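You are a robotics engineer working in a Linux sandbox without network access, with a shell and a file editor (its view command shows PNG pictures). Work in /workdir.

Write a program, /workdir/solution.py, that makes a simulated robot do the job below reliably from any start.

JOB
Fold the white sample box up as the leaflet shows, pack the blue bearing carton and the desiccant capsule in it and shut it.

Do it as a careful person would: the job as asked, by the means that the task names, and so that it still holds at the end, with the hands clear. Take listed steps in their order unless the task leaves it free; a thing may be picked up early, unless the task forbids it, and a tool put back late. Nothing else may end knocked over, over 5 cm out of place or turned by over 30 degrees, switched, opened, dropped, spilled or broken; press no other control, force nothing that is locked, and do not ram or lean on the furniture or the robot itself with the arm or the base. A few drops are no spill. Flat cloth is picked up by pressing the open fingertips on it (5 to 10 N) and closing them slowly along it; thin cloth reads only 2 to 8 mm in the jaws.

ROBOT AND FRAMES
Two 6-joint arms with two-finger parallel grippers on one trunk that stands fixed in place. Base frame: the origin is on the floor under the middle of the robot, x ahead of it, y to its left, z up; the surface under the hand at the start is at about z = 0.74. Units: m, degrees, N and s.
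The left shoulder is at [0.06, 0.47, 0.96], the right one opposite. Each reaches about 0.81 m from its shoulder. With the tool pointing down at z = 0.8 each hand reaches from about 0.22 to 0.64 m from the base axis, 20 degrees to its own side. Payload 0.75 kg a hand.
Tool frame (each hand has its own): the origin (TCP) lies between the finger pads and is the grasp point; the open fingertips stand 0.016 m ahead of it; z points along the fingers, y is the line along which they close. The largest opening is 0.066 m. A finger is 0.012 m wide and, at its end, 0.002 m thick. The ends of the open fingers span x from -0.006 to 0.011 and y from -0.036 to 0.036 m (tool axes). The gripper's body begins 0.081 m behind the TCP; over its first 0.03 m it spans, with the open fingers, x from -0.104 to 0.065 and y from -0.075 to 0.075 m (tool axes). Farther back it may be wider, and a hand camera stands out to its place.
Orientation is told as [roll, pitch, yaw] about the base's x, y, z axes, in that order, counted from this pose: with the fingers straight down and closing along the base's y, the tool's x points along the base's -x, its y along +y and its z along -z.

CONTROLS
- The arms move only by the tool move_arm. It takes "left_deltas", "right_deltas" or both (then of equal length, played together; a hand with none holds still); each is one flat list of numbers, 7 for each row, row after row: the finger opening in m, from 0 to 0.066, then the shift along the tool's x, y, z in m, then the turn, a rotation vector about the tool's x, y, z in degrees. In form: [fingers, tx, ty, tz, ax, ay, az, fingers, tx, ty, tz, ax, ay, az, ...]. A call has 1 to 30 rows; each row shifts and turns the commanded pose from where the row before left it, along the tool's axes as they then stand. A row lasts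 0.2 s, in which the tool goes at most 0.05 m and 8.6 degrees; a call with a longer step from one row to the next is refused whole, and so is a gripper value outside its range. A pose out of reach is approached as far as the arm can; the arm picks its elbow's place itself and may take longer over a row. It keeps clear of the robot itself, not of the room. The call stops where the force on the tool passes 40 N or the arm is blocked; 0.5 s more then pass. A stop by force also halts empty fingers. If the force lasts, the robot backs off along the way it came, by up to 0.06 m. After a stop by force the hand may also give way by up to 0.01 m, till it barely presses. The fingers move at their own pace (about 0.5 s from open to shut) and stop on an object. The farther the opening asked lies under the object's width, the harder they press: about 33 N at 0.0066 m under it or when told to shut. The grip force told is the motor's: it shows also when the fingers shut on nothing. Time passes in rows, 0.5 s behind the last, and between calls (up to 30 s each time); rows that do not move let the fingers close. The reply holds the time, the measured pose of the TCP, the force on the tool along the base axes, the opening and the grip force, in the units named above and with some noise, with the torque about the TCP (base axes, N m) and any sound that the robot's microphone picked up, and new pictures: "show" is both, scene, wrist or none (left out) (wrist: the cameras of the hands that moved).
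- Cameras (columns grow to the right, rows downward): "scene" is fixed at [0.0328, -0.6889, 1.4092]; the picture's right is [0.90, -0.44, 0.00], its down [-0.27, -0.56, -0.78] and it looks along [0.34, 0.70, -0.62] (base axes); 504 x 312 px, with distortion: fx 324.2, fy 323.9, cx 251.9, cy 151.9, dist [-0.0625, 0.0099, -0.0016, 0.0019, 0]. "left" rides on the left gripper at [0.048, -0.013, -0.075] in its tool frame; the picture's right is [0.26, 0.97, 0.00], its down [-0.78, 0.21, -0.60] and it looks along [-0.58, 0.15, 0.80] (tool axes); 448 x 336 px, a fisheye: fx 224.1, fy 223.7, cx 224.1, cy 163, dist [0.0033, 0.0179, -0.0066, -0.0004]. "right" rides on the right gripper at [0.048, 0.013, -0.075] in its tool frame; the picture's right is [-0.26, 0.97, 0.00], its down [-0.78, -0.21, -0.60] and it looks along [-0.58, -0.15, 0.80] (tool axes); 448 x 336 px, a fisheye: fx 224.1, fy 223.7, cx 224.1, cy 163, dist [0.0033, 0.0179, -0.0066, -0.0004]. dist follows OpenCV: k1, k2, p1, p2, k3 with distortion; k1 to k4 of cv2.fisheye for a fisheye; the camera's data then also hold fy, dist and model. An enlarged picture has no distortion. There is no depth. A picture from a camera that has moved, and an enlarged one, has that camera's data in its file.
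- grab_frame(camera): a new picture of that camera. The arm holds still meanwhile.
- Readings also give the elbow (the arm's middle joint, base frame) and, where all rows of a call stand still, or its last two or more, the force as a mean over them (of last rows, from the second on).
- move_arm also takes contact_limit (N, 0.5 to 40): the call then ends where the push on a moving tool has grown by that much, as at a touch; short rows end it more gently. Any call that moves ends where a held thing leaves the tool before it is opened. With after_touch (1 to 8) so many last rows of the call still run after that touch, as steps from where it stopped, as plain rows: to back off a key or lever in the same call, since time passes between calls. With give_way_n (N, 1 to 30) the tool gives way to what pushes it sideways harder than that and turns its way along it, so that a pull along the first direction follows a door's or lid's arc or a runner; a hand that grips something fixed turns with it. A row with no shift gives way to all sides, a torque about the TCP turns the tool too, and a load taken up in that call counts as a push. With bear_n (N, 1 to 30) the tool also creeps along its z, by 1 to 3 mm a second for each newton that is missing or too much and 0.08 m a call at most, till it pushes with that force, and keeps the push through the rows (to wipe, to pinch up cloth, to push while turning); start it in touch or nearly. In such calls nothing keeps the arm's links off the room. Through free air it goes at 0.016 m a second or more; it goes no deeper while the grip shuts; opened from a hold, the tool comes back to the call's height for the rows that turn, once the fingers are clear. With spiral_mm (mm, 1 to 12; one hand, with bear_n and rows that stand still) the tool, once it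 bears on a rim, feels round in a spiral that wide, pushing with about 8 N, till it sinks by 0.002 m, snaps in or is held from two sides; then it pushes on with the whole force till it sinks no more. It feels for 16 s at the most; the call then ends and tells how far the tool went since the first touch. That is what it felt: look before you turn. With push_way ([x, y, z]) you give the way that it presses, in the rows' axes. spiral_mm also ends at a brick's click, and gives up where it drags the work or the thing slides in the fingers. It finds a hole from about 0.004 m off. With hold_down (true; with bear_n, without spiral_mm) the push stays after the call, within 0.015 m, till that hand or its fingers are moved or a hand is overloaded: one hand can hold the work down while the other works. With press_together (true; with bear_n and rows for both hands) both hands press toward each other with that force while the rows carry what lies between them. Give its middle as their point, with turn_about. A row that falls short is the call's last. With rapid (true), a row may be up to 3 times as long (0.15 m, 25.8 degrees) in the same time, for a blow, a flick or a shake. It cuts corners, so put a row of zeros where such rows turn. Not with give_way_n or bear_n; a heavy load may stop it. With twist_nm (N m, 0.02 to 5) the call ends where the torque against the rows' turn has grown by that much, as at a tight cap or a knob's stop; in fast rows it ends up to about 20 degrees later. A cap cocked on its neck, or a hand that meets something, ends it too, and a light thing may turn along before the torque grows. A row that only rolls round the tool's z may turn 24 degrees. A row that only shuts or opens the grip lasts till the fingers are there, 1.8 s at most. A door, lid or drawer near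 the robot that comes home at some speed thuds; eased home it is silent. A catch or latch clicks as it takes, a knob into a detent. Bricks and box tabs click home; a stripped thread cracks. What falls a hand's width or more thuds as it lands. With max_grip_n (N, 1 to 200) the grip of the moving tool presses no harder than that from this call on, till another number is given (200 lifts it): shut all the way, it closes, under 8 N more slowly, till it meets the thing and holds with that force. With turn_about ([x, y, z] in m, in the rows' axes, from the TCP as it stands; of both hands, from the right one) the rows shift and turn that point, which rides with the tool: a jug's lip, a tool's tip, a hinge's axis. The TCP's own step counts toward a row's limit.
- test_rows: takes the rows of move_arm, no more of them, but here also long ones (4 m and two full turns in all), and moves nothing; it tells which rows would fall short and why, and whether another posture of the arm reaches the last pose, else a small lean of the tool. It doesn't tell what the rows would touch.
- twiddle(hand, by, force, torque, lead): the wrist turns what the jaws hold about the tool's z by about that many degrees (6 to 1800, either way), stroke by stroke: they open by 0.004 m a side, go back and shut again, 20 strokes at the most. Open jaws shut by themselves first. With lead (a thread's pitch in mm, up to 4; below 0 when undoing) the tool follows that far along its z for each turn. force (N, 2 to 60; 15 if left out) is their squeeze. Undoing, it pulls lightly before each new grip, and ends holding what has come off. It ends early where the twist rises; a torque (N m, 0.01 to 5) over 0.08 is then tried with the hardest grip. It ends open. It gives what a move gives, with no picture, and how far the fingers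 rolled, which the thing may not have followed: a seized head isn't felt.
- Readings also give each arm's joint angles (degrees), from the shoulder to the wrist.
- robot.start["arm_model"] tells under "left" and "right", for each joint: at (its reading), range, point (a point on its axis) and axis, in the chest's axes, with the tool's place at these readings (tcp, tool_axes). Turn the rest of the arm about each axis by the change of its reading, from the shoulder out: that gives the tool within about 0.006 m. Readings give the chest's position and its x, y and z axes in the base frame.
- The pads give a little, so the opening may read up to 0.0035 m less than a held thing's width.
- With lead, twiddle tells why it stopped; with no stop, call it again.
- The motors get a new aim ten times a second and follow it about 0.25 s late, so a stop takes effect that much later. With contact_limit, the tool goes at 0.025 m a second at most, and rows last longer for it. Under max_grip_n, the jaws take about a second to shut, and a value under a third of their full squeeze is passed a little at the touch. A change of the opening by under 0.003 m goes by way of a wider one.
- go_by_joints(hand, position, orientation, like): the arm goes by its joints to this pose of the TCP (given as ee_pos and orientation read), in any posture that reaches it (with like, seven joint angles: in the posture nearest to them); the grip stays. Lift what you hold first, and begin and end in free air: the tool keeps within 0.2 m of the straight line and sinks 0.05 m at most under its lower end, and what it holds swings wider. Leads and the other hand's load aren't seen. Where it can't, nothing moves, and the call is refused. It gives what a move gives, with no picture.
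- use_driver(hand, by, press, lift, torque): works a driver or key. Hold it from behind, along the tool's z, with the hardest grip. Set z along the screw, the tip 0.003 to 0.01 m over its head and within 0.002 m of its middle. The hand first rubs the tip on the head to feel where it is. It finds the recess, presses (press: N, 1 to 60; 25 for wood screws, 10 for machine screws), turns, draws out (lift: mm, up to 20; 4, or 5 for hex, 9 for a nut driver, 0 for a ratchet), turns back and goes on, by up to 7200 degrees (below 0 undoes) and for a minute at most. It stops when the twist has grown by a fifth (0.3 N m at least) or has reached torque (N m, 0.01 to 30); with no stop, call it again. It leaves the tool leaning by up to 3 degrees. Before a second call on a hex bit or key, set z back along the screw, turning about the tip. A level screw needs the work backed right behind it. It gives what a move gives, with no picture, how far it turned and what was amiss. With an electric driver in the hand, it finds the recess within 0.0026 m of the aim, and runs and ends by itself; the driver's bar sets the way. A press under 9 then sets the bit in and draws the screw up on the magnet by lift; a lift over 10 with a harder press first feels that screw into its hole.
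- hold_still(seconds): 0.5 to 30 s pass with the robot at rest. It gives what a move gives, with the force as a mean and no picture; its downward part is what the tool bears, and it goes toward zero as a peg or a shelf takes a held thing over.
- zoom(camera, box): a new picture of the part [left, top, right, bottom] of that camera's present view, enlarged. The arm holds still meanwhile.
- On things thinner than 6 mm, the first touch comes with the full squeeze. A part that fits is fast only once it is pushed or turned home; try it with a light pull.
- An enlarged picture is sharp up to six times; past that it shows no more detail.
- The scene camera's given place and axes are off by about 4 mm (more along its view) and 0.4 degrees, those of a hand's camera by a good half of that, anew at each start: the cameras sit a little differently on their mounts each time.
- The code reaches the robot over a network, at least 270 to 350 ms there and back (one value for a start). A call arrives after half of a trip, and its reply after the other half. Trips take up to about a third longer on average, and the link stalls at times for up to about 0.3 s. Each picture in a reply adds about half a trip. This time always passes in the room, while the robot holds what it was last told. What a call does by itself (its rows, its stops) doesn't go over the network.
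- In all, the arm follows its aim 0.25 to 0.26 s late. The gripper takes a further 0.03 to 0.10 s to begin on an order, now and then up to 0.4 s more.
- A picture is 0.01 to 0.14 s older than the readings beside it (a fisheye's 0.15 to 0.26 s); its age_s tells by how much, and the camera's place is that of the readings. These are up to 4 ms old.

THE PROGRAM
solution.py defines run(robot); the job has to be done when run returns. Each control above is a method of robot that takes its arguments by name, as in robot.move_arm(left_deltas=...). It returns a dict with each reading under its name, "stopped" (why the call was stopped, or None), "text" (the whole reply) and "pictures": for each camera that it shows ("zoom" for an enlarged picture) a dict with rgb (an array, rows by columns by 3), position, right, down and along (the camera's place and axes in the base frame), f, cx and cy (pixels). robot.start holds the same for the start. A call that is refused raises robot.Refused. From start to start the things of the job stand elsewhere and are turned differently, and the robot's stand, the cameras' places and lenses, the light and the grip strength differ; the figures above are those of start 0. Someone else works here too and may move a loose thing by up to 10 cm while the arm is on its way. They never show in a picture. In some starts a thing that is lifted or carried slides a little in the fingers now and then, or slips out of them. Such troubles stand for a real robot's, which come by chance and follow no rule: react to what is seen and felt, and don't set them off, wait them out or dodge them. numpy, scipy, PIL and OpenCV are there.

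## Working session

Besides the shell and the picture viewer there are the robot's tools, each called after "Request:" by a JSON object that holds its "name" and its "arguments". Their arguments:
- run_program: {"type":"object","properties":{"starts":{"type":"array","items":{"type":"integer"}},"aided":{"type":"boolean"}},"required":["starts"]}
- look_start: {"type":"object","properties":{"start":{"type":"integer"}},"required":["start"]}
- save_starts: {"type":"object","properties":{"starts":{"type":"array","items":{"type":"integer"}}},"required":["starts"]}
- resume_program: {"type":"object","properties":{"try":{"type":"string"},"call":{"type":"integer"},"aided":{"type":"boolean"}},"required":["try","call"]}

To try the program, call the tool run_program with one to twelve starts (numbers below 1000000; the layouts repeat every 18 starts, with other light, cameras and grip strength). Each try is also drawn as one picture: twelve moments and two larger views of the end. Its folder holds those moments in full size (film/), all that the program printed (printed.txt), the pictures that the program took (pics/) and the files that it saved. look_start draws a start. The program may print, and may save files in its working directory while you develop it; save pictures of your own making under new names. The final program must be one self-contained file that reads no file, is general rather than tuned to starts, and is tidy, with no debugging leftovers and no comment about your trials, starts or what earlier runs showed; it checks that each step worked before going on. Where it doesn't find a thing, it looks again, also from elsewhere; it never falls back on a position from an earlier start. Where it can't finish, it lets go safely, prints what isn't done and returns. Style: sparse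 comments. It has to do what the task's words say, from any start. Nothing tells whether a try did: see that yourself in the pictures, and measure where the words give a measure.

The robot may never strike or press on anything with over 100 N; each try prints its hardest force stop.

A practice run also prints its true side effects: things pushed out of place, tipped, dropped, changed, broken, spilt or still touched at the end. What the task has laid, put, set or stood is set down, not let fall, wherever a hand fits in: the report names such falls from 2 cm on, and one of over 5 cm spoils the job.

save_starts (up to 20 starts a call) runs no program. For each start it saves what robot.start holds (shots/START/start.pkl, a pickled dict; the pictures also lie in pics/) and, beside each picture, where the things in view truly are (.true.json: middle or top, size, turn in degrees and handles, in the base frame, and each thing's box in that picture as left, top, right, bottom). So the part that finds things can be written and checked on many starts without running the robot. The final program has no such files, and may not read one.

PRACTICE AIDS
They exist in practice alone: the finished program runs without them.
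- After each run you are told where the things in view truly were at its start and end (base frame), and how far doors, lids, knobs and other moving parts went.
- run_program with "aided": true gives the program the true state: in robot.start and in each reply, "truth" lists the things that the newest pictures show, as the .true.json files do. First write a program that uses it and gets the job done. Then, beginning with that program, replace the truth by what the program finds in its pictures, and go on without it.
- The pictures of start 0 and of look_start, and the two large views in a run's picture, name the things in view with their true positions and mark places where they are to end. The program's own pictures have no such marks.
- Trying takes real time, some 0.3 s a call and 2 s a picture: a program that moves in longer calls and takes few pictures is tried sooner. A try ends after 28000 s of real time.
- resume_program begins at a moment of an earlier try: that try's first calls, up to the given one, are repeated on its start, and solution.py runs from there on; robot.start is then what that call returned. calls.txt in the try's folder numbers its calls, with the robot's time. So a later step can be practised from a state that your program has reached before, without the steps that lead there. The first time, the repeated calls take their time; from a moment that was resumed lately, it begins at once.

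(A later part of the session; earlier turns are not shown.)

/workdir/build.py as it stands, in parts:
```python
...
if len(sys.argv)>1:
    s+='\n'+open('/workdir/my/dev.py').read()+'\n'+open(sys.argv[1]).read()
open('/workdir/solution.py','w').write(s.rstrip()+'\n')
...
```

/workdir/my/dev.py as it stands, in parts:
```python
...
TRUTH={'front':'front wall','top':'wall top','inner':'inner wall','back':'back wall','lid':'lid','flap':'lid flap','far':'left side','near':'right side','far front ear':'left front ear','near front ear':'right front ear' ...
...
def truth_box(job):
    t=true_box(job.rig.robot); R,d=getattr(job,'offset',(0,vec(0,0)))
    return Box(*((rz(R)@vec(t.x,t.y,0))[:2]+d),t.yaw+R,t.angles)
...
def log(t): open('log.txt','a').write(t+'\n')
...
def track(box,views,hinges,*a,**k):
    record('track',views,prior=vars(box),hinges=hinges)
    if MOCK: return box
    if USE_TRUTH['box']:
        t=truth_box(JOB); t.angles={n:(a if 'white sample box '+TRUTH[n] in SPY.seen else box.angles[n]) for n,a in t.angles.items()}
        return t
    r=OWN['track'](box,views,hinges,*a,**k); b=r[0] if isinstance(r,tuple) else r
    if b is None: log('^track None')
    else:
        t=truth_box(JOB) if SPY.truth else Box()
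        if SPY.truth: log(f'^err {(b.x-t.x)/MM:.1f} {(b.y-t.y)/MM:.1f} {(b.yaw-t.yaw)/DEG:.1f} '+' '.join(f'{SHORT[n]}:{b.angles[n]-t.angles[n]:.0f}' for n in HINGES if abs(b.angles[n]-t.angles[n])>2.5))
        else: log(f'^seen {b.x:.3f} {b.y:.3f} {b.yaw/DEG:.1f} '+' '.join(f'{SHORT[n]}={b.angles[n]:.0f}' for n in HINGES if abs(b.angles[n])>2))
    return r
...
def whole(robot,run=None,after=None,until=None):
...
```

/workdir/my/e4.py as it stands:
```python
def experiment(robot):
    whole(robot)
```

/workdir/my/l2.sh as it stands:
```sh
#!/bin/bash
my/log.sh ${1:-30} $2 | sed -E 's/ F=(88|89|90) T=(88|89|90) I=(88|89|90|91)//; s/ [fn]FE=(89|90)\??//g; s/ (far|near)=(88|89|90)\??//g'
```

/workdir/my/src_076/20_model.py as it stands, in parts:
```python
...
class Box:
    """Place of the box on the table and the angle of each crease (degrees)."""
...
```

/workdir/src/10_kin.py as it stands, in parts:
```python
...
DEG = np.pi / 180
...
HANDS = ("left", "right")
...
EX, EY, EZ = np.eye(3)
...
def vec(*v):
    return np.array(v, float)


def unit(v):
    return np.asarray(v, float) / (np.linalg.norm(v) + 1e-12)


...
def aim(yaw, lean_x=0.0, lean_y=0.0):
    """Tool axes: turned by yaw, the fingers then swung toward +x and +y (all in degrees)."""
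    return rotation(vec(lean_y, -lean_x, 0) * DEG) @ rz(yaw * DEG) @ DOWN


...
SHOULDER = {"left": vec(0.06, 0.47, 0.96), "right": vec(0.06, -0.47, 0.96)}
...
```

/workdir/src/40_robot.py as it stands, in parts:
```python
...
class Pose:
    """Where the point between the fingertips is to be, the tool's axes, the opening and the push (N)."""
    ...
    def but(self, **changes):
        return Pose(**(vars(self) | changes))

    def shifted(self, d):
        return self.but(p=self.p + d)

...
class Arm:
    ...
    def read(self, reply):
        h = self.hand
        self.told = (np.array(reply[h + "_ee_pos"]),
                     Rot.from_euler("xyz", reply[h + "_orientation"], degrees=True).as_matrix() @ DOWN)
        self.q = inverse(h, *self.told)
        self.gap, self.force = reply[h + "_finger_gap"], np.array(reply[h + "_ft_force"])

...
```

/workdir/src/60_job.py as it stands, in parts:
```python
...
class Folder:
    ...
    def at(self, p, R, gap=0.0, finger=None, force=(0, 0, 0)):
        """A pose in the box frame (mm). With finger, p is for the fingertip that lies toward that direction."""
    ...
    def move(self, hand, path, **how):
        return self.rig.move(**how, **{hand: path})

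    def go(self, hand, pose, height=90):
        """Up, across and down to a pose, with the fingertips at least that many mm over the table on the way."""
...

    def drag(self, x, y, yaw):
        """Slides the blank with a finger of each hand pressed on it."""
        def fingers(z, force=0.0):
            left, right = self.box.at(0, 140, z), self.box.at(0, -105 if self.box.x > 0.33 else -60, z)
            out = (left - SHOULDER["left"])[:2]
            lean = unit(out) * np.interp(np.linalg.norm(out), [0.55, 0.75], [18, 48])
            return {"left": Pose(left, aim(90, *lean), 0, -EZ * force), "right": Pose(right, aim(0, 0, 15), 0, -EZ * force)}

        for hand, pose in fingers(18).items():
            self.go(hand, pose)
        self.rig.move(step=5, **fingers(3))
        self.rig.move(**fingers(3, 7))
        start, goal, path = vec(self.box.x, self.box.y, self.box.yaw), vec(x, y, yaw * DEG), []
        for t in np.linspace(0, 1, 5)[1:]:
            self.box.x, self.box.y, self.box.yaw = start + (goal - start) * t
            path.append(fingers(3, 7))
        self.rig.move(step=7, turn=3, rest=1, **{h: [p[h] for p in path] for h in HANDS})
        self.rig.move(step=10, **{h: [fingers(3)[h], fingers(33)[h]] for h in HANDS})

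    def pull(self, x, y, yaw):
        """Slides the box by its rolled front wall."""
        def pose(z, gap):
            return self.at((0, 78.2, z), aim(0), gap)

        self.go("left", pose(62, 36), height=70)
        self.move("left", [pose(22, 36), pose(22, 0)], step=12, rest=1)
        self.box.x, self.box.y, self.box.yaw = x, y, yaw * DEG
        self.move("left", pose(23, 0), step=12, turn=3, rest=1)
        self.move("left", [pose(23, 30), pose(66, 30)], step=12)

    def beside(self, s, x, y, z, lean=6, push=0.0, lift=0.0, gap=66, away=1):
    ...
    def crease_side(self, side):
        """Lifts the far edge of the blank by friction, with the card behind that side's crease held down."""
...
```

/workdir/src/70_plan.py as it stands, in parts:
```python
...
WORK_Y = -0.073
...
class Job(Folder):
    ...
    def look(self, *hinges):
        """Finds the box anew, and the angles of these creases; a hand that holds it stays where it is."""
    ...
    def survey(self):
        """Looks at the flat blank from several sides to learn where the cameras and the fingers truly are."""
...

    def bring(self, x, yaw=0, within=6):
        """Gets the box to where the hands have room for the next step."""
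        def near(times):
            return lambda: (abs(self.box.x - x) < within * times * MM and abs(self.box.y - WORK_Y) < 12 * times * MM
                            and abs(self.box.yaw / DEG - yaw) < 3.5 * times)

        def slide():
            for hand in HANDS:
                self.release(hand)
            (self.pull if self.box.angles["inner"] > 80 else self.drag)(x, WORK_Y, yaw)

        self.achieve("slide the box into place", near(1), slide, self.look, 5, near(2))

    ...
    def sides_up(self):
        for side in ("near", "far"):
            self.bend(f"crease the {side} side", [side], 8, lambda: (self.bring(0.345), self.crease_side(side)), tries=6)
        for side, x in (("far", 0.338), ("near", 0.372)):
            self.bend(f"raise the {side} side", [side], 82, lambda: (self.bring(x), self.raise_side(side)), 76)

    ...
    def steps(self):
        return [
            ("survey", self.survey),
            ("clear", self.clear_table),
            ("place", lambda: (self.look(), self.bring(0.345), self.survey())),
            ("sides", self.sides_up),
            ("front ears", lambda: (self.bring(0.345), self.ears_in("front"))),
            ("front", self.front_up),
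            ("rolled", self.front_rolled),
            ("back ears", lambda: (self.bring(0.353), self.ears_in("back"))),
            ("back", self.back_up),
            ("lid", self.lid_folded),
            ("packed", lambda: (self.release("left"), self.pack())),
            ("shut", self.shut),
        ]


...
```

Request:
{"name": "run_program", "arguments": {"starts": [11,4,13], "aided": true}}

```text
start 11: the program ran to its end; ended at 694 s after 315 calls; force stops 0; side effects: none; picture: runs/077_start11/film.png
truly, at the start (base frame, m): white sample box middle [0.308, -0.089, 0.741], turned 149.0 degrees; blue bearing carton middle [0.284, 0.296, 0.75], turned -74.0 degrees; white sample box inside top [0.307, -0.091, 0.743], turned 149.0 degrees; desiccant capsule middle [0.35, 0.212, 0.75], turned 27.0 degrees; white sample box inner wall middle [0.391, 0.049, 0.741], turned to 0.0 degrees (shut 90.0, open 0.0); white sample box right front ear middle [0.277, 0.055, 0.741], turned to -0.0 degrees (shut 90.0, open 0.0); white sample box left side middle [0.395, -0.141, 0.741], turned to -0.0 degrees (shut 90.0, open 0.0); white sample box wall top middle [0.377, 0.026, 0.741], turned to -0.0 degrees (shut 90.0, open 0.0); white sample box front wall middle [0.363, 0.002, 0.741], turned to -0.0 degrees (shut 90.0, open 0.0); white sample box back wall middle [0.254, -0.18, 0.741], turned to -0.0 degrees (shut 90.0, open 0.0); white sample box left front ear middle [0.45, -0.049, 0.741], turned to -0.0 degrees (shut 90.0, open 0.0); white sample box left back ear middle [0.341, -0.232, 0.741], turned to 0.0 degrees (shut 90.0, open 0.0); leaflet middle [0.589, -0.087, 0.873], turned -91.0 degrees; white sample box right side middle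 [0.221, -0.037, 0.741], turned to -0.0 degrees (shut 90.0, open 0.0); white sample box right back ear middle [0.167, -0.128, 0.741], turned to 0.0 degrees (shut 90.0, open 0.0); white sample box lid middle [0.202, -0.267, 0.741], turned to 0.0 degrees (shut 90.0, open 0.0)
truly, at the end (base frame, m): white sample box middle [0.339, -0.06, 0.741], turned 173.0 degrees; blue bearing carton middle [0.441, 0.196, 0.75], turned 1.0 degrees; white sample box inside top [0.339, -0.062, 0.743], turned 173.0 degrees; desiccant capsule middle [0.53, 0.198, 0.75], turned 27.0 degrees; white sample box right front ear middle [0.251, 0.058, 0.746], turned to 0.5 degrees (shut 90.0, open 0.0); white sample box right back ear middle [0.227, -0.153, 0.745], turned to 0.2 degrees (shut 90.0, open 0.0); white sample box back wall middle [0.327, -0.165, 0.741], turned to 0.0 degrees (shut 90.0, open 0.0); white sample box front wall middle [0.351, 0.046, 0.742], turned to 0.1 degrees (shut 90.0, open 0.0); white sample box wall top middle [0.355, 0.073, 0.742], turned to -0.3 degrees (shut 90.0, open 0.0); white sample box lid middle [0.315, -0.266, 0.741], turned to -0.0 degrees (shut 90.0, open 0.0); white sample box right lid wing middle [0.225, -0.258, 0.742], turned to 1.3 degrees (shut 90.0, open 0.0); white sample box inner wall middle [0.358, 0.101, 0.742], turned to 0.3 degrees (shut 90.0, open 0.0); white sample box right side middle [0.239, -0.048, 0.745], turned to 8.9 degrees (shut 90.0, open 0.0); white sample box left back ear middle [0.422, -0.176, 0.757], turned to 0.0 degrees (shut 90.0, open 0.0); white sample box left lid wing middle [0.405, -0.279, 0.742], turned to 0.2 degrees (shut 90.0, open 0.0); white sample box left front ear middle [0.446, 0.036, 0.757],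 turned to -0.0 degrees (shut 90.0, open 0.0)
truly, parts that move: white sample box inner wall turns from 90 (shut) to 0 (open) degrees: 0 at the start, 0 to 0.6 on the way, 0.3 at the end; white sample box right front ear turns from 90 (shut) to 0 (open) degrees: -0 at the start, -0 to 0.5 on the way, 0.5 at the end; white sample box left side turns from 90 (shut) to 0 (open) degrees: -0 at the start, -0 to 75.1 on the way, 39.5 at the end; white sample box wall top turns from 90 (shut) to 0 (open) degrees: -0 at the start, -0.5 to -0 on the way, -0.3 at the end; white sample box front wall turns from 90 (shut) to 0 (open) degrees: -0 at the start, -0.1 to 3.2 on the way, 0.1 at the end; white sample box back wall turns from 90 (shut) to 0 (open) degrees: -0 at the start, -0 to 8.8 on the way, 0 at the end; white sample box left front ear turns from 90 (shut) to 0 (open) degrees: -0 at the start, -0.2 to -0 on the way, -0 at the end; white sample box left back ear turns from 90 (shut) to 0 (open) degrees: 0 at the start, 0 to 0.2 on the way, 0 at the end
achieve:1118 < bend:1124 < sides_up:1256 < whole:1523 < experiment:1527 < run:1437 Unfinished('crease the far side')

start 4: the program ran to its end; ended at 741 s after 333 calls; force stops 0; side effects: none; picture: runs/077_start4/film.png
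truly, at the start (base frame, m): white sample box middle [0.359, -0.254, 0.741], turned 152.0 degrees; blue bearing carton middle [0.365, 0.045, 0.75], turned -134.0 degrees; white sample box inside top [0.358, -0.256, 0.743], turned 152.0 degrees; desiccant capsule middle [0.511, 0.024, 0.75], turned -44.0 degrees; white sample box back wall middle [0.309, -0.348, 0.741], turned to -0.0 degrees (shut 90.0, open 0.0); white sample box left back ear middle [0.398, -0.395, 0.741], turned to 0.0 degrees (shut 90.0, open 0.0); white sample box lid middle [0.261, -0.437, 0.741], turned to 0.0 degrees (shut 90.0, open 0.0); white sample box left lid wing middle [0.34, -0.483, 0.741], turned to 0.0 degrees (shut 90.0, open 0.0); white sample box left side middle [0.448, -0.302, 0.741], turned to -0.0 degrees (shut 90.0, open 0.0); white sample box right front ear middle [0.32, -0.112, 0.741], turned to -0.0 degrees (shut 90.0, open 0.0); white sample box right back ear middle [0.22, -0.3, 0.741], turned to 0.0 degrees (shut 90.0, open 0.0); white sample box right lid wing middle [0.18, -0.397, 0.741], turned to 0.0 degrees (shut 90.0, open 0.0); white sample box right side middle [0.27, -0.207, 0.741], turned to -0.0 degrees (shut 90.0, open 0.0); white sample box inner wall middle [0.435, -0.112, 0.741], turned to 0.0 degrees (shut 90.0, open 0.0); white sample box wall top middle [0.422, -0.136, 0.741], turned to -0.0 degrees (shut 90.0, open 0.0); white sample box lid flap middle [0.216, -0.522, 0.741], turned to 0.0 degrees (shut 90.0, open 0.0)
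truly, at the end (base frame, m): white sample box middle [0.341, -0.069, 0.741], turned 173.0 degrees; blue bearing carton middle [0.431, 0.188, 0.75], turned -91.0 degrees; white sample box inside top [0.341, -0.07, 0.743], turned 173.0 degrees; desiccant capsule middle [0.511, 0.205, 0.75], turned -56.0 degrees; white sample box right front ear middle [0.254, 0.05, 0.746], turned to 0.4 degrees (shut 90.0, open 0.0); white sample box right back ear middle [0.229, -0.162, 0.746], turned to 0.1 degrees (shut 90.0, open 0.0); white sample box back wall middle [0.329, -0.174, 0.741], turned to -0.0 degrees (shut 90.0, open 0.0); white sample box front wall middle [0.353, 0.037, 0.742], turned to 0.1 degrees (shut 90.0, open 0.0); white sample box wall top middle [0.357, 0.064, 0.742], turned to -0.1 degrees (shut 90.0, open 0.0); white sample box right lid wing middle [0.226, -0.267, 0.742], turned to 1.2 degrees (shut 90.0, open 0.0); white sample box lid middle [0.317, -0.275, 0.741], turned to 0.0 degrees (shut 90.0, open 0.0); white sample box right side middle [0.241, -0.057, 0.746], turned to 9.8 degrees (shut 90.0, open 0.0); white sample box inner wall middle [0.36, 0.092, 0.742], turned to 0.1 degrees (shut 90.0, open 0.0); white sample box left back ear middle [0.423, -0.185, 0.757], turned to 0.1 degrees (shut 90.0, open 0.0); white sample box left front ear middle [0.448, 0.027, 0.757], turned to -0.0 degrees (shut 90.0, open 0.0); white sample box left lid wing middle [0.407, -0.288, 0.742], turned to 0.2 degrees (shut 90.0, open 0.0)
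truly, parts that move: white sample box back wall turns from 90 (shut) to 0 (open) degrees: -0 at the start, -0 to 9.6 on the way, -0 at the end; white sample box left back ear turns from 90 (shut) to 0 (open) degrees: 0 at the start, 0 to 0.2 on the way, 0.1 at the end; white sample box lid turns from 90 (shut) to 0 (open) degrees: 0 at the start, -0.1 to 4.2 on the way, 0 at the end; white sample box left lid wing turns from 90 (shut) to 0 (open) degrees: 0 at the start, 0 to 0.2 on the way, 0.2 at the end; white sample box left side turns from 90 (shut) to 0 (open) degrees: -0 at the start, -0 to 79.9 on the way, 40.4 at the end; white sample box right front ear turns from 90 (shut) to 0 (open) degrees: -0 at the start, -0 to 0.4 on the way, 0.4 at the end; white sample box right back ear turns from 90 (shut) to 0 (open) degrees: 0 at the start, 0 to 0.2 on the way, 0.1 at the end; white sample box right lid wing turns from 90 (shut) to 0 (open) degrees: 0 at the start, 0 to 1.4 on the way, 1.2 at the end
achieve:1118 < bend:1124 < sides_up:1256 < whole:1523 < experiment:1527 < run:1437 Unfinished('crease the far side')

start 13: the program ran to its end; ended at 635 s after 291 calls; force stops 0; side effects: none; picture: runs/077_start13/film.png
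truly, at the start (base frame, m): white sample box middle [0.436, -0.171, 0.741], turned 146.0 degrees; blue bearing carton middle [0.316, 0.087, 0.75], turned -97.0 degrees; white sample box inside top [0.435, -0.172, 0.743], turned 146.0 degrees; desiccant capsule middle [0.398, 0.146, 0.75], turned -26.0 degrees; white sample box back wall middle [0.376, -0.259, 0.741], turned to -0.0 degrees (shut 90.0, open 0.0); white sample box right back ear middle [0.293, -0.203, 0.741], turned to 0.0 degrees (shut 90.0, open 0.0); white sample box right side middle [0.352, -0.115, 0.741], turned to -0.0 degrees (shut 90.0, open 0.0); white sample box left back ear middle [0.461, -0.315, 0.741], turned to 0.0 degrees (shut 90.0, open 0.0); white sample box left side middle [0.52, -0.227, 0.741], turned to -0.0 degrees (shut 90.0, open 0.0); white sample box lid middle [0.32, -0.343, 0.741], turned to 0.0 degrees (shut 90.0, open 0.0); white sample box front wall middle [0.495, -0.083, 0.741], turned to -0.0 degrees (shut 90.0, open 0.0); white sample box right lid wing middle [0.243, -0.295, 0.741], turned to 0.0 degrees (shut 90.0, open 0.0); white sample box left lid wing middle [0.394, -0.396, 0.741], turned to 0.0 degrees (shut 90.0, open 0.0); white sample box wall top middle [0.511, -0.06, 0.741], turned to -0.0 degrees (shut 90.0, open 0.0); white sample box right front ear middle [0.412, -0.026, 0.741], turned to -0.0 degrees (shut 90.0, open 0.0); white sample box left front ear middle [0.58, -0.138, 0.741], turned to -0.0 degrees (shut 90.0, open 0.0)
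truly, at the end (base frame, m): white sample box middle [0.333, -0.063, 0.741], turned 174.0 degrees; blue bearing carton middle [0.515, 0.191, 0.75], turned -90.0 degrees; white sample box inside top [0.333, -0.065, 0.743], turned 174.0 degrees; desiccant capsule middle [0.427, 0.192, 0.75], turned -16.0 degrees; white sample box right front ear middle [0.244, 0.054, 0.746], turned to 0.5 degrees (shut 90.0, open 0.0); white sample box right back ear middle [0.223, -0.158, 0.746], turned to 0.2 degrees (shut 90.0, open 0.0); white sample box back wall middle [0.323, -0.169, 0.741], turned to -0.0 degrees (shut 90.0, open 0.0); white sample box front wall middle [0.344, 0.042, 0.742], turned to 0.1 degrees (shut 90.0, open 0.0); white sample box right lid wing middle [0.222, -0.264, 0.742], turned to 1.3 degrees (shut 90.0, open 0.0); white sample box lid middle [0.312, -0.27, 0.741], turned to 0.0 degrees (shut 90.0, open 0.0); white sample box wall top middle [0.347, 0.07, 0.742], turned to -0.1 degrees (shut 90.0, open 0.0); white sample box right side middle [0.233, -0.053, 0.745], turned to 9.3 degrees (shut 90.0, open 0.0); white sample box inner wall middle [0.35, 0.097, 0.742], turned to 0.1 degrees (shut 90.0, open 0.0); white sample box left back ear middle [0.418, -0.178, 0.757], turned to 0.1 degrees (shut 90.0, open 0.0); white sample box left front ear middle [0.44, 0.034, 0.757], turned to -0.0 degrees (shut 90.0, open 0.0); white sample box left lid wing middle [0.402, -0.282, 0.742], turned to 0.1 degrees (shut 90.0, open 0.0)
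truly, parts that move: white sample box back wall turns from 90 (shut) to 0 (open) degrees: -0 at the start, -0 to 9.2 on the way, -0 at the end; white sample box right back ear turns from 90 (shut) to 0 (open) degrees: 0 at the start, 0 to 0.2 on the way, 0.2 at the end; white sample box right side turns from 90 (shut) to 0 (open) degrees: -0 at the start, -0 to 30.7 on the way, 9.3 at the end; white sample box left back ear turns from 90 (shut) to 0 (open) degrees: 0 at the start, 0 to 0.1 on the way, 0.1 at the end; white sample box left side turns from 90 (shut) to 0 (open) degrees: -0 at the start, -0 to 77.6 on the way, 38.3 at the end; white sample box lid turns from 90 (shut) to 0 (open) degrees: 0 at the start, -0.1 to 3.9 on the way, 0 at the end; white sample box front wall turns from 90 (shut) to 0 (open) degrees: -0 at the start, -0.1 to 3.4 on the way, 0.1 at the end; white sample box right lid wing turns from 90 (shut) to 0 (open) degrees: 0 at the start, 0 to 1.4 on the way, 1.3 at the end
achieve:1118 < bend:1124 < sides_up:1256 < whole:1523 < experiment:1527 < run:1437 Unfinished('crease the far side')
```

```bash
cd /workdir; for d in $(ls -d runs/* | tail -3); do echo == $d; grep -c . $d/log.txt; grep -B1 '^\^after\|^\^offset' $d/log.txt | grep -v '^--' | tr '\n' '~' | sed 's/~\^/ ^/g' | tr '~' '\n' | sed -E 's/ \|l.*\^/ ^/; s/ z0\.74[0-3]//; s/ tilt0//; s/^[a-z_>]* //' | cut -c1-170; done
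```

```text
== runs/077_start11
285
[30|56s] box 0.308 -0.089 -30.7  ^after move the capsule aside
[68|142s] box 0.335 -0.074 -12.1  ^after slide the box into place
[79|166s] box 0.350 -0.064 -2.9  ^after slide the box into place
[90|189s] box 0.350 -0.064 -2.3  ^after slide the box into place
[123|247s] box 0.350 -0.064 -2.3  ^offset -3.9 -8.3 -0.9 tips 12
[133|280s] box 0.349 -0.064 -4.0 near=7 nW=1 ^after crease the near side
[144|304s] box 0.350 -0.063 -2.3 near=7 nW=1 ^after slide the box into place
[157|338s] box 0.350 -0.062 -4.0 far=1? near=9 nW=1 ^after crease the near side
[168|361s] box 0.350 -0.061 -2.5 far=1? near=9 nW=1 ^after slide the box into place
[181|393s] box 0.344 -0.058 -5.1 far=9? near=9 nW=1 ^after crease the far side
[192|416s] box 0.346 -0.061 -2.9 far=9? near=9 nW=1 ^after slide the box into place
[203|439s] box 0.347 -0.060 -1.7 far=9? near=9 nW=1 ^after slide the box into place
[216|471s] box 0.344 -0.055 -2.3 far=36? near=9 nW=1 ^after crease the far side
[229|503s] box 0.337 -0.051 -6.3 far=38? near=9 nW=1 ^after crease the far side
[240|526s] box 0.347 -0.060 -2.3 far=38? near=9 nW=1 ^after slide the box into place
[253|558s] box 0.341 -0.058 -7.5 far=39? near=9 nW=1 ^after crease the far side
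[264|582s] box 0.347 -0.059 -2.3 far=39? near=9 nW=1 ^after slide the box into place
[277|613s] box 0.340 -0.057 -6.3 far=39? near=9 nW=1 ^after crease the far side
[288|636s] box 0.345 -0.061 -2.9 far=39? near=9 nW=1 ^after slide the box into place
[299|660s] box 0.347 -0.062 -2.3 far=39? near=9 nW=1 ^after slide the box into place
[312|692s] box 0.339 -0.060 -6.9 far=40? near=9 nW=1 ^after crease the far side
== runs/077_start13
265
[28|50s] box 0.436 -0.171 -34.0  ^after move the carton aside
[66|137s] box 0.365 -0.078 -5.5  ^after slide the box into place
[77|161s] box 0.352 -0.074 -2.3  ^after slide the box into place
[88|184s] box 0.350 -0.072 -1.1  ^after slide the box into place
[99|207s] box 0.347 -0.071 -0.6  ^after slide the box into place
[132|263s] box 0.347 -0.071 -0.6  ^offset 4.7 -2.8 -0.5 tips 12
[140|285s] box 0.345 -0.071 -0.5  ^after slide the box into place
[153|318s] box 0.343 -0.069 -2.3 far=1? near=7 nW=1 ^after crease the near side
[166|352s] box 0.343 -0.066 -2.3 F=1 far=1? near=9 nW=1 ^after crease the near side
[179|383s] box 0.337 -0.062 -4.0 far=12? near=9 nW=1 ^after crease the far side
[190|406s] box 0.341 -0.066 -2.9 far=12? near=9 nW=1 ^after slide the box into place
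[203|438s] box 0.337 -0.060 -2.9 far=37? near=9 nW=1 ^after crease the far side
[216|470s] box 0.330 -0.055 -5.7 far=38? near=9 nW=1 ^after crease the far side
[227|492s] box 0.339 -0.066 -2.9 far=38? near=9 nW=1 ^after slide the box into place
[240|524s] box 0.332 -0.059 -4.6 far=38? near=9 nW=1 ^after crease the far side
[251|547s] box 0.340 -0.066 -2.9 far=38? near=9 nW=1 ^after slide the box into place
[264|579s] box 0.333 -0.060 -5.1 far=38? near=9 nW=1 ^after crease the far side
[275|602s] box 0.339 -0.066 -2.9 far=38? near=9 nW=1 ^after slide the box into place
[288|633s] box 0.333 -0.063 -5.8 far=38? near=9 nW=1 ^after crease the far side
== runs/077_start4
298
[28|54s] box 0.359 -0.254 -28.1  ^after move the capsule aside
[66|143s] box 0.359 -0.088 -2.9  ^after slide the box into place
[77|166s] box 0.356 -0.082 -1.1  ^after slide the box into place
[88|190s] box 0.356 -0.083 -1.1  ^after slide the box into place
[99|214s] box 0.356 -0.081 -0.6  ^after slide the box into place
[110|238s] box 0.355 -0.080 -0.6  ^after slide the box into place
[143|297s] box 0.355 -0.080 -0.6  ^offset -2.1 -0.5 0.2 tips 12
[151|320s] box 0.354 -0.080 -0.6  ^after slide the box into place
[162|343s] box 0.354 -0.079 -0.6  ^after slide the box into place
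[173|367s] box 0.353 -0.079 -0.6  ^after slide the box into place
[186|402s] box 0.352 -0.084 -1.7 far=1? near=10 nW=1 ^after crease the near side
[199|434s] box 0.344 -0.078 -4.0 far=11? near=10 nW=1 ^after crease the far side
[210|458s] box 0.346 -0.074 -2.3 far=11? near=10 nW=1 ^after slide the box into place
[223|490s] box 0.341 -0.068 -3.5 far=39? near=10 nW=1 ^after crease the far side
[234|514s] box 0.345 -0.069 -1.7 far=39? near=10 nW=1 ^after slide the box into place
[247|546s] box 0.340 -0.067 -5.7 far=40? near=10 nW=1 ^after crease the far side
[258|570s] box 0.342 -0.067 -4.5 far=40? near=10 nW=1 ^after slide the box into place
[269|594s] box 0.345 -0.072 -2.9 far=40? near=10 nW=1 ^after slide the box into place
[282|627s] box 0.338 -0.069 -6.9 far=40? near=10 nW=1 ^after crease the far side
[293|650s] box 0.346 -0.066 -2.9 far=40? near=10 nW=1 ^after slide the box into place
[306|682s] box 0.338 -0.062 -5.7 far=40? near=10 nW=1 ^after crease the far side
[317|706s] box 0.348 -0.072 -3.4 far=40? near=10 nW=1 ^after slide the box into place
[330|739s] box 0.341 -0.069 -6.9 far=40? near=10 nW=1 ^after crease the far side
```

```bash
cd /workdir
grep -A1 '^drag \|>drag ' runs/077_start4/log.txt | grep -v '^--' | grep 'drag ' | sed -E 's/ z0\.74[0-3]//; s/ tilt0//; s/\[ +/[/g; s/  +/ /g;s/ g0//g; s/^[a-z_>]* //' | head -16 | cut -c1-200; echo; grep -h 'sight\|offset' runs/077_start*/log.txt | sed 's/\^sight //' | cut -c1-4 | tr '\n' ' '; grep -h 'carry\|pick' runs/077_start4/log.txt | grep -v '>go' | sed -E 's/box.*\|l/|l/; s/\|r .*//' | head -14
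```

```text
[60|123s] box 0.359 -0.254 -28.1 |l*[2 137 6] e[2 -3 3] F[-13 9 6] |r*[-1 -105 3] e[-1 -0 0] F[1 -1 5] 
[61|124s] box 0.359 -0.255 -28.1 |l*[3 137 6] e[3 -3 3] F[-2 2 11] |r*[-0 -105 2] e[-0 -0 -1] F[-2 0 10] 
[62|131s] box 0.358 -0.099 -4.0 |l*[2 128 4] e[-3 -1 1] F[7 -10 1] |r*[4 -126 2] e[7 -10 -1] F[-8 -13 20] 
[63|132s] box 0.359 -0.089 -2.9 |l*[-2 138 4] e[-2 -2 1] F[6 -10 1] |r*[7 -116 2] e[7 -11 -1] F[-7 -13 18] 
[64|135s] box 0.359 -0.088 -2.9 |l*[-2 139 33] e[-2 -1 -0] F[5 -7 -9] |r*[2 -106 33] e[2 -1 0] F[0 1 -7] 
[72|153s] box 0.359 -0.089 -2.9 |l*[-1 141 4] e[-1 1 1] F[-6 9 8] |r*[-1 -104 2] e[-1 1 -1] F[-1 0 5] 
[73|155s] box 0.359 -0.089 -2.9 |l*[-1 141 3] e[-1 1 0] F[-4 6 13] |r*[-1 -104 2] e[-1 1 -1] F[2 1 16] 
[74|156s] box 0.356 -0.082 -1.1 |l*[0 140 4] e[0 0 1] F[8 -10 1] |r*[7 -113 2] e[7 -8 -1] F[-6 -9 15] 
[75|158s] box 0.356 -0.082 -1.1 |l*[-2 141 31] e[-2 1 -2] F[1 -1 -7] |r*[2 -104 33] e[2 1 0] F[2 1 -8] 
[83|177s] box 0.357 -0.084 -1.1 |l*[-1 138 4] e[-1 -2 1] F[1 -1 5] |r*[-1 -105 3] e[-1 0 0] F[1 1 5] 
[84|178s] box 0.357 -0.084 -1.1 |l*[-1 138 4] e[-1 -2 1] F[1 -1 12] |r*[-1 -105 2] e[-1 0 -1] F[-1 0 13] 
[85|180s] box 0.357 -0.084 -1.1 |l*[-0 139 4] e[-0 -1 1] F[7 -10 1] |r*[7 -114 2] e[7 -9 -1] F[3 -4 18] 
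[86|182s] box 0.356 -0.083 -1.1 |l*[-2 142 31] e[-2 2 -2] F[3 -4 -9] |r*[-1 -107 31] e[-1 -2 -2] F[2 1 -7] 
[94|201s] box 0.357 -0.083 -1.1 |l*[-1 141 4] e[-1 1 1] F[-7 9 10] |r*[-1 -108 3] e[-1 -3 -0] F[-3 -4 7] 
[95|202s] box 0.357 -0.083 -1.1 |l*[-1 140 3] e[-1 0 0] F[-4 6 14] |r*[-1 -107 2] e[-1 -2 -1] F[-0 -0 18] 
[96|204s] box 0.356 -0.082 -0.6 |l*[-0 140 4] e[-0 0 1] F[8 -9 0] |r*[7 -116 2] e[7 -11 -1] F[-7 -11 18] 

0.44 0.10 0.76 0.72 0.51 1.46 1.49 0.37 1.32 1.41 1.11 1.38 2.13 ^off 0.10 0.11 1.35 1.62 1.17 1.17 2.45 0.30 1.33 1.15 1.58 17.3 1.70 ^off 0.02 0.06 0.81 1.48 1.89 0.83 3.32 0.22 0.96 1.37 2.04 1.84 ^off 0.13 0.09 0.96 0.59 1.53 1.77 1.47 0.18 1.50 1.90 1.21 1.76 1.54 ^off 0.11 0.15 1.33 0.84 1.36 1.74 2.14 0.27 1.24 1.25 2.09 1.03 ^off 0.11 0.15 1.64 0.89 0.65 0.91 1.89 0.23 0.80 1.31 1.59 1.19 0.98 ^off carry>pick [35|65s] |l*[-137 265  7] e[-1 -1 -1] g66 F[-11  4  5] 
carry>pick [36|67s] |l*[-135 265  7] e[ 1 -2 -1] g52 F[-1 1 4] 
park>carry [37|71s] |l*[-142 423  18] e[ 0 -4 -2] g52 F[-8 0 4] 
park>carry [38|73s] |l*[-141 423  7] e[ 2 -4 0] g52 F[-8 1 5] 
park>carry [39|76s] |l*[-142 423  68] e[-0 -4 -2] g64 F[ 2 -1 -8] 
carry>pick [45|90s] |l*[ 2 315  6] e[-1 -2 -2] g57 F[-13  3  6] 
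carry>pick [46|92s] |l*[ 3 314  6] e[ 0 -3 -2] g35 F[2 0 4] 
park>carry [47|96s] |l*[-81 477 19] e[-0 -5 -1] g35 F[-9 -1 4] 
park>carry [48|98s] |l*[-81 477  6] e[-0 -5 -1] g35 F[-10 -1  6] 
park>carry [49|101s] |l*[-81 478 64] e[-1 -4 -6] g48 F[ 1 -1 -7] 
```

```bash
cd /workdir && python3 - <<'E'
s=open('src/60_job.py').read()
a=s.index('    def drag(self'); b=s.index('    def pull(self')
s=s[:a]+'''    def drag(self, x, y, yaw):
        """Slides the blank with a finger of each hand pressed on it, till the one that trails has come far enough."""
        start, goal = vec(self.box.x, self.box.y, self.box.yaw), vec(x, y, yaw * DEG)
        back = -105 if self.box.x > 0.33 else -60

        def fingers(t, z=3, force=0.0):
            box = Box(*start + (goal - start) * t)
            left, right = box.at(0, 140, z), box.at(0, back, z)
            out = (left - SHOULDER["left"])[:2]
            lean = unit(out) * np.interp(np.linalg.norm(out), [0.55, 0.75], [18, 48])
            return {"left": Pose(left, aim(90, *lean), 0, -EZ * force), "right": Pose(right, aim(0, 0, 15), 0, -EZ * force)}

        for hand, pose in fingers(0, 18).items():
            self.go(hand, pose)
        self.rig.move(step=5, **{h: [fingers(0)[h], fingers(0, force=7)[h]] for h in HANDS})
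        began = {h: arm.pose.p for h, arm in self.rig.arms.items()}
        ways = {h: fingers(1)[h].p - fingers(0)[h].p for h in HANDS}
        longest = max(map(np.linalg.norm, ways.values()))
        sent = come = 0.0
        while (1 - come) * longest > 0.002 and (sent - come) * longest < 0.035:
            stages = [fingers(t, force=7) for t in np.linspace(sent, sent + 1 - come, 5)[1:]]
            self.rig.move(step=7, turn=3, rest=1, **{h: [stage[h] for stage in stages] for h in HANDS})
            sent += 1 - come
            come = min((self.rig.arms[h].pose.p - began[h]) @ way / (way @ way)
                       for h, way in ways.items() if np.linalg.norm(way) > longest / 2)
        eased = {h: arm.goal.but(p=np.r_[arm.pose.p[:2], arm.goal.p[2]]) for h, arm in self.rig.arms.items()}
        self.rig.move(step=10, **{h: [p, p.but(force=np.zeros(3)).shifted(EZ * 0.03)] for h, p in eased.items()})
        self.box.x, self.box.y, self.box.yaw = goal

'''+s[b:]
open('src/60_job.py','w').write(s)
s=open('src/70_plan.py').read()
s=s.replace("abs(self.box.y - WORK_Y) < 12 * times","abs(self.box.y - WORK_Y) < 16 * times").replace("< 3.5 * times","< 4.5 * times")
s=s.replace('''[side], 8, lambda: (self.bring(0.345), self.crease_side(side)), tries=6)''','''[side], 6.5, lambda: (self.bring(0.343, 8), self.crease_side(side)), tries=6)''')
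s=s.replace("def bring(self, x, yaw=0, within=6):","def bring(self, x, within=6):").replace("abs(self.box.yaw / DEG - yaw)","abs(self.box.yaw / DEG)").replace("(x, WORK_Y, yaw)\n","(x, WORK_Y, 0)\n")
s=s.replace("self.look(), self.bring(0.345), self.survey()","self.look(), self.bring(0.345, 15), self.survey()")
open('src/70_plan.py','w').write(s)
s=open('my/dev.py').read()
s=s.replace("t=truth_box(JOB); t.angles={n:(a if 'white sample box '+TRUTH[n] in SPY.seen else box.angles[n]) for n,a in t.angles.items()}\n        return t","return truth_box(JOB)")
open('my/dev.py','w').write(s)
open('my/e4.py','w').write("def experiment(robot):\n    whole(robot,'077','place')\n")
open('my/after.sh','w').write('''#!/bin/bash
# one line per finished step of the newest N runs
for d in $(ls -dt runs/* | head -${1:-1} | tac); do echo == $d; grep -v '^\\^\\(sight\\|spot\\|locate\\|hooked\\|over\\|72\\)' $d/log.txt | python3 -c "
import sys,re
last='';extra=''
for l in sys.stdin:
    l=l.strip()
    if l.startswith('^after') or l.startswith('CHECK') or l.startswith('^offset'):
        t=re.sub(r' \\|l.*','',last); t=re.sub(r' z0\\.74[0-3]| tilt0|^[a-z_>]* |box |\\|\\d+s','',t)
        t=re.sub(r' F=(88|89|90)\\?? T=(88|89|90|91)\\?? I=(88|89|90|91)\\??| [fn][FB]E=(88|89|90)\\??| (far|near)=(88|89|90)\\??| \\w+=-?[12]\\??(?= |$)','',t)
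        print(l.replace('^after ','') if not l.startswith('^after') else t+' < '+l[7:],extra); extra=''
    elif l.startswith('^err') or l.startswith('^track') or l.startswith('^seen'): extra+=' '+l[1:]
    elif not l.startswith('^'):
        last=l
        if 'stopped' in l: extra+=' STOP:'+l.split()[0]+l.split()[1][:4]+(' force' if 'force' in l else ' lost' if 'left the' in l else ' ?')
"; done
''')
E
chmod +x my/after.sh; python3 build.py my/e4.py; grep CHECK runs/077_start*/log.txt; NOBOX=1 LIM=5 LX=.4925 python3 my/mock.py 11
```

```text
runs/077_start11/log.txt:CHECKPOINT survey call 30
runs/077_start11/log.txt:CHECKPOINT clear call 55
runs/077_start11/log.txt:CHECKPOINT place call 123
runs/077_start13/log.txt:CHECKPOINT survey call 28
runs/077_start13/log.txt:CHECKPOINT clear call 52
runs/077_start13/log.txt:CHECKPOINT place call 132
runs/077_start4/log.txt:CHECKPOINT survey call 28
runs/077_start4/log.txt:CHECKPOINT clear call 52
runs/077_start4/log.txt:CHECKPOINT place call 143
  ! crease_side:746<sides_up:1266 leaflet=5(r:rail w:leaflet)
  ! crease_side:746<sides_up:1266 leaflet=5(r:rail w:leaflet)
  ! go:665<fold_ear:794<ears_in:1279 joint=3(right q5)
DONE
clock 611
```

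Request:
{"name": "resume_program", "arguments": {"try": "077_start11", "call": 123, "aided": true}}

```text
start 11: the program ran to its end; ended at 712 s after 193 calls; force stops 4, the hardest at 40 N; side effects: none; picture: runs/078_start11/film.png
truly, at the start (base frame, m): white sample box middle [0.308, -0.089, 0.741], turned 149.0 degrees; blue bearing carton middle [0.284, 0.296, 0.75], turned -74.0 degrees; white sample box inside top [0.307, -0.091, 0.743], turned 149.0 degrees; desiccant capsule middle [0.35, 0.212, 0.75], turned 27.0 degrees; white sample box inner wall middle [0.391, 0.049, 0.741], turned to 0.0 degrees (shut 90.0, open 0.0); white sample box right front ear middle [0.277, 0.055, 0.741], turned to -0.0 degrees (shut 90.0, open 0.0); white sample box left side middle [0.395, -0.141, 0.741], turned to -0.0 degrees (shut 90.0, open 0.0); white sample box wall top middle [0.377, 0.026, 0.741], turned to -0.0 degrees (shut 90.0, open 0.0); white sample box front wall middle [0.363, 0.002, 0.741], turned to -0.0 degrees (shut 90.0, open 0.0); white sample box back wall middle [0.254, -0.18, 0.741], turned to -0.0 degrees (shut 90.0, open 0.0); white sample box left front ear middle [0.45, -0.049, 0.741], turned to -0.0 degrees (shut 90.0, open 0.0); white sample box left back ear middle [0.341, -0.232, 0.741], turned to 0.0 degrees (shut 90.0, open 0.0); leaflet middle [0.589, -0.087, 0.873], turned -91.0 degrees; white sample box right side middle [0.221, -0.037, 0.741], turned to -0.0 degrees (shut 90.0, open 0.0); white sample box right back ear middle [0.167, -0.128, 0.741], turned to 0.0 degrees (shut 90.0, open 0.0); white sample box lid middle [0.202, -0.267, 0.741], turned to 0.0 degrees (shut 90.0, open 0.0)
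truly, at the end (base frame, m): white sample box middle [0.349, -0.095, 0.742], turned -177.0 degrees; blue bearing carton middle [0.441, 0.196, 0.75], turned 1.0 degrees; white sample box inside top [0.35, -0.097, 0.743], turned -177.0 degrees; desiccant capsule middle [0.53, 0.198, 0.75], turned 27.0 degrees; white sample box inner wall middle [0.344, -0.002, 0.801], turned to 69.8 degrees (shut 90.0, open 0.0); white sample box wall top middle [0.343, 0.017, 0.784], turned to 22.6 degrees (shut 90.0, open 0.0); white sample box right back ear middle [0.262, -0.201, 0.765], turned to -35.3 degrees (shut 90.0, open 0.0); white sample box right front ear middle [0.297, -0.019, 0.767], turned to 88.8 degrees (shut 90.0, open 0.0); white sample box front wall middle [0.344, 0.001, 0.761], turned to 53.3 degrees (shut 90.0, open 0.0); white sample box right side middle [0.272, -0.099, 0.766], turned to 87.1 degrees (shut 90.0, open 0.0); white sample box back wall middle [0.355, -0.201, 0.742], turned to -0.0 degrees (shut 90.0, open 0.0); white sample box right lid wing middle [0.271, -0.31, 0.742], turned to 1.1 degrees (shut 90.0, open 0.0); white sample box lid middle [0.361, -0.302, 0.741], turned to 0.0 degrees (shut 90.0, open 0.0); white sample box left back ear middle [0.443, -0.194, 0.765], turned to -18.9 degrees (shut 90.0, open 0.0); white sample box left side middle [0.428, -0.09, 0.766], turned to 84.3 degrees (shut 90.0, open 0.0); white sample box left lid wing middle [0.452, -0.3, 0.742], turned to 0.1 degrees (shut 90.0, open 0.0)
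truly, parts that move: white sample box inner wall turns from 90 (shut) to 0 (open) degrees: 0 at the start, 0 to 123.2 on the way, 69.8 at the end; white sample box right front ear turns from 90 (shut) to 0 (open) degrees: -0 at the start, -75.6 to 171.7 on the way, 88.8 at the end; white sample box left side turns from 90 (shut) to 0 (open) degrees: -0 at the start, -0 to 148.9 on the way, 84.3 at the end; white sample box wall top turns from 90 (shut) to 0 (open) degrees: -0 at the start, -0.5 to 45.6 on the way, 22.6 at the end; white sample box front wall turns from 90 (shut) to 0 (open) degrees: -0 at the start, -0.1 to 94.8 on the way, 53.3 at the end; white sample box back wall turns from 90 (shut) to 0 (open) degrees: -0 at the start, -0 to 8.3 on the way, -0 at the end; white sample box left front ear turns from 90 (shut) to 0 (open) degrees: -0 at the start, -34.4 to 158.7 on the way, 83.3 at the end; white sample box left back ear turns from 90 (shut) to 0 (open) degrees: 0 at the start, -34.4 to 0.2 on the way, -18.9 at the end
trying to roll the front wall till its tabs click: stopped in row 5 (left hand): the force on the tool passed its limit at 40 N (the readings are from after the stop); the commanded pose is now the measured one
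trying to roll the front wall till its tabs click: stopped in row 5 (left hand): the force on the tool passed its limit at 40 N (the readings are from after the stop); the commanded pose is now the measured one
trying to roll the front wall till its tabs click: stopped in row 9 (left hand): the force on the tool passed its limit at 40 N (the readings are from after the stop); the commanded pose is now the measured one
trying to roll the front wall till its tabs click: stopped in row 5 (left hand): the force on the tool passed its limit at 40 N (the readings are from after the stop); the commanded pose is now the measured one
achieve:1128 < front_rolled:1306 < whole:1532 < experiment:1536 < run:1447 Unfinished('roll the front wall till its tabs click')
```

```bash
cd /workdir; my/after.sh 1
```

```text
== runs/078_start11
[133] 0.349 -0.065 -4.0 near=7 < crease the near side 
[145] 0.347 -0.060 -1.5 near=7 < slide the box into place 
[158] 0.341 -0.057 -3.5 far=10? near=8 < crease the far side 
[171] 0.340 -0.058 -4.0 far=84 fFE=-23 fBE=-23 near=8 < raise the far side 
[183] 0.378 -0.063 0.0 far=84 fFE=-23 fBE=-23 near=8 < slide the box into place 
[196] 0.382 -0.060 0.0 far=84 fFE=-23 fBE=-23 near=87 nFE=-36 nBE=-36 < raise the near side 
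CHECKPOINT sides call 199 
[208] 0.351 -0.063 0.6 far=84 fFE=-23 fBE=-23 near=86 nFE=-36 nBE=-36 < slide the box into place 
[217] 0.351 -0.062 1.1 far=78 fFE=83 fBE=-23 near=86 nFE=-36 nBE=-36 < fold the far front ear 
[224] 0.352 -0.062 1.1 far=78 fFE=83 fBE=-23 near=82 nBE=-36 < fold the near front ear 
CHECKPOINT front ears call 227 
[231] 0.352 -0.062 1.1 far=78 fFE=83 fBE=-23 near=87 nBE=-36 < straighten the near side 
[238] 0.352 -0.062 1.1 far=84 fFE=83 fBE=-23 near=87 nBE=-36 < straighten the far side 
[246] 0.353 -0.063 1.1 T=5? I=14 far=84 fFE=83 fBE=-23 near=87 nBE=-36 < lift the front edge 
[254] 0.353 -0.063 1.1 F=44 T=8 I=16 far=83 fFE=83 fBE=-23 near=87 nBE=-36 < raise the front wall 
CHECKPOINT front call 257 
[268] 0.349 -0.083 2.9 F=50 T=23 I=64 far=84 fFE=83 fBE=-20 near=87 nBE=-37 < roll the front wall till its tabs click  STOP:roll>pinch_front[264 force
[282] 0.352 -0.082 2.9 F=53 T=23 I=64 far=82 fFE=83 fBE=-20 near=82 nBE=-37 < roll the front wall till its tabs click  STOP:roll>roll_front[278 force
[296] 0.354 -0.081 2.9 F=53 T=23 I=64 far=83 fFE=83 fBE=-20 near=83 nBE=-37 < roll the front wall till its tabs click  STOP:roll>roll_front[292 force
[313] 0.349 -0.095 3.4 F=53 T=23 I=70 far=84 fFE=83 fBE=-19 near=87 nBE=-35 < roll the front wall till its tabs click  STOP:roll>roll_front[306 lost STOP:roll>pinch_front[309 force
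```

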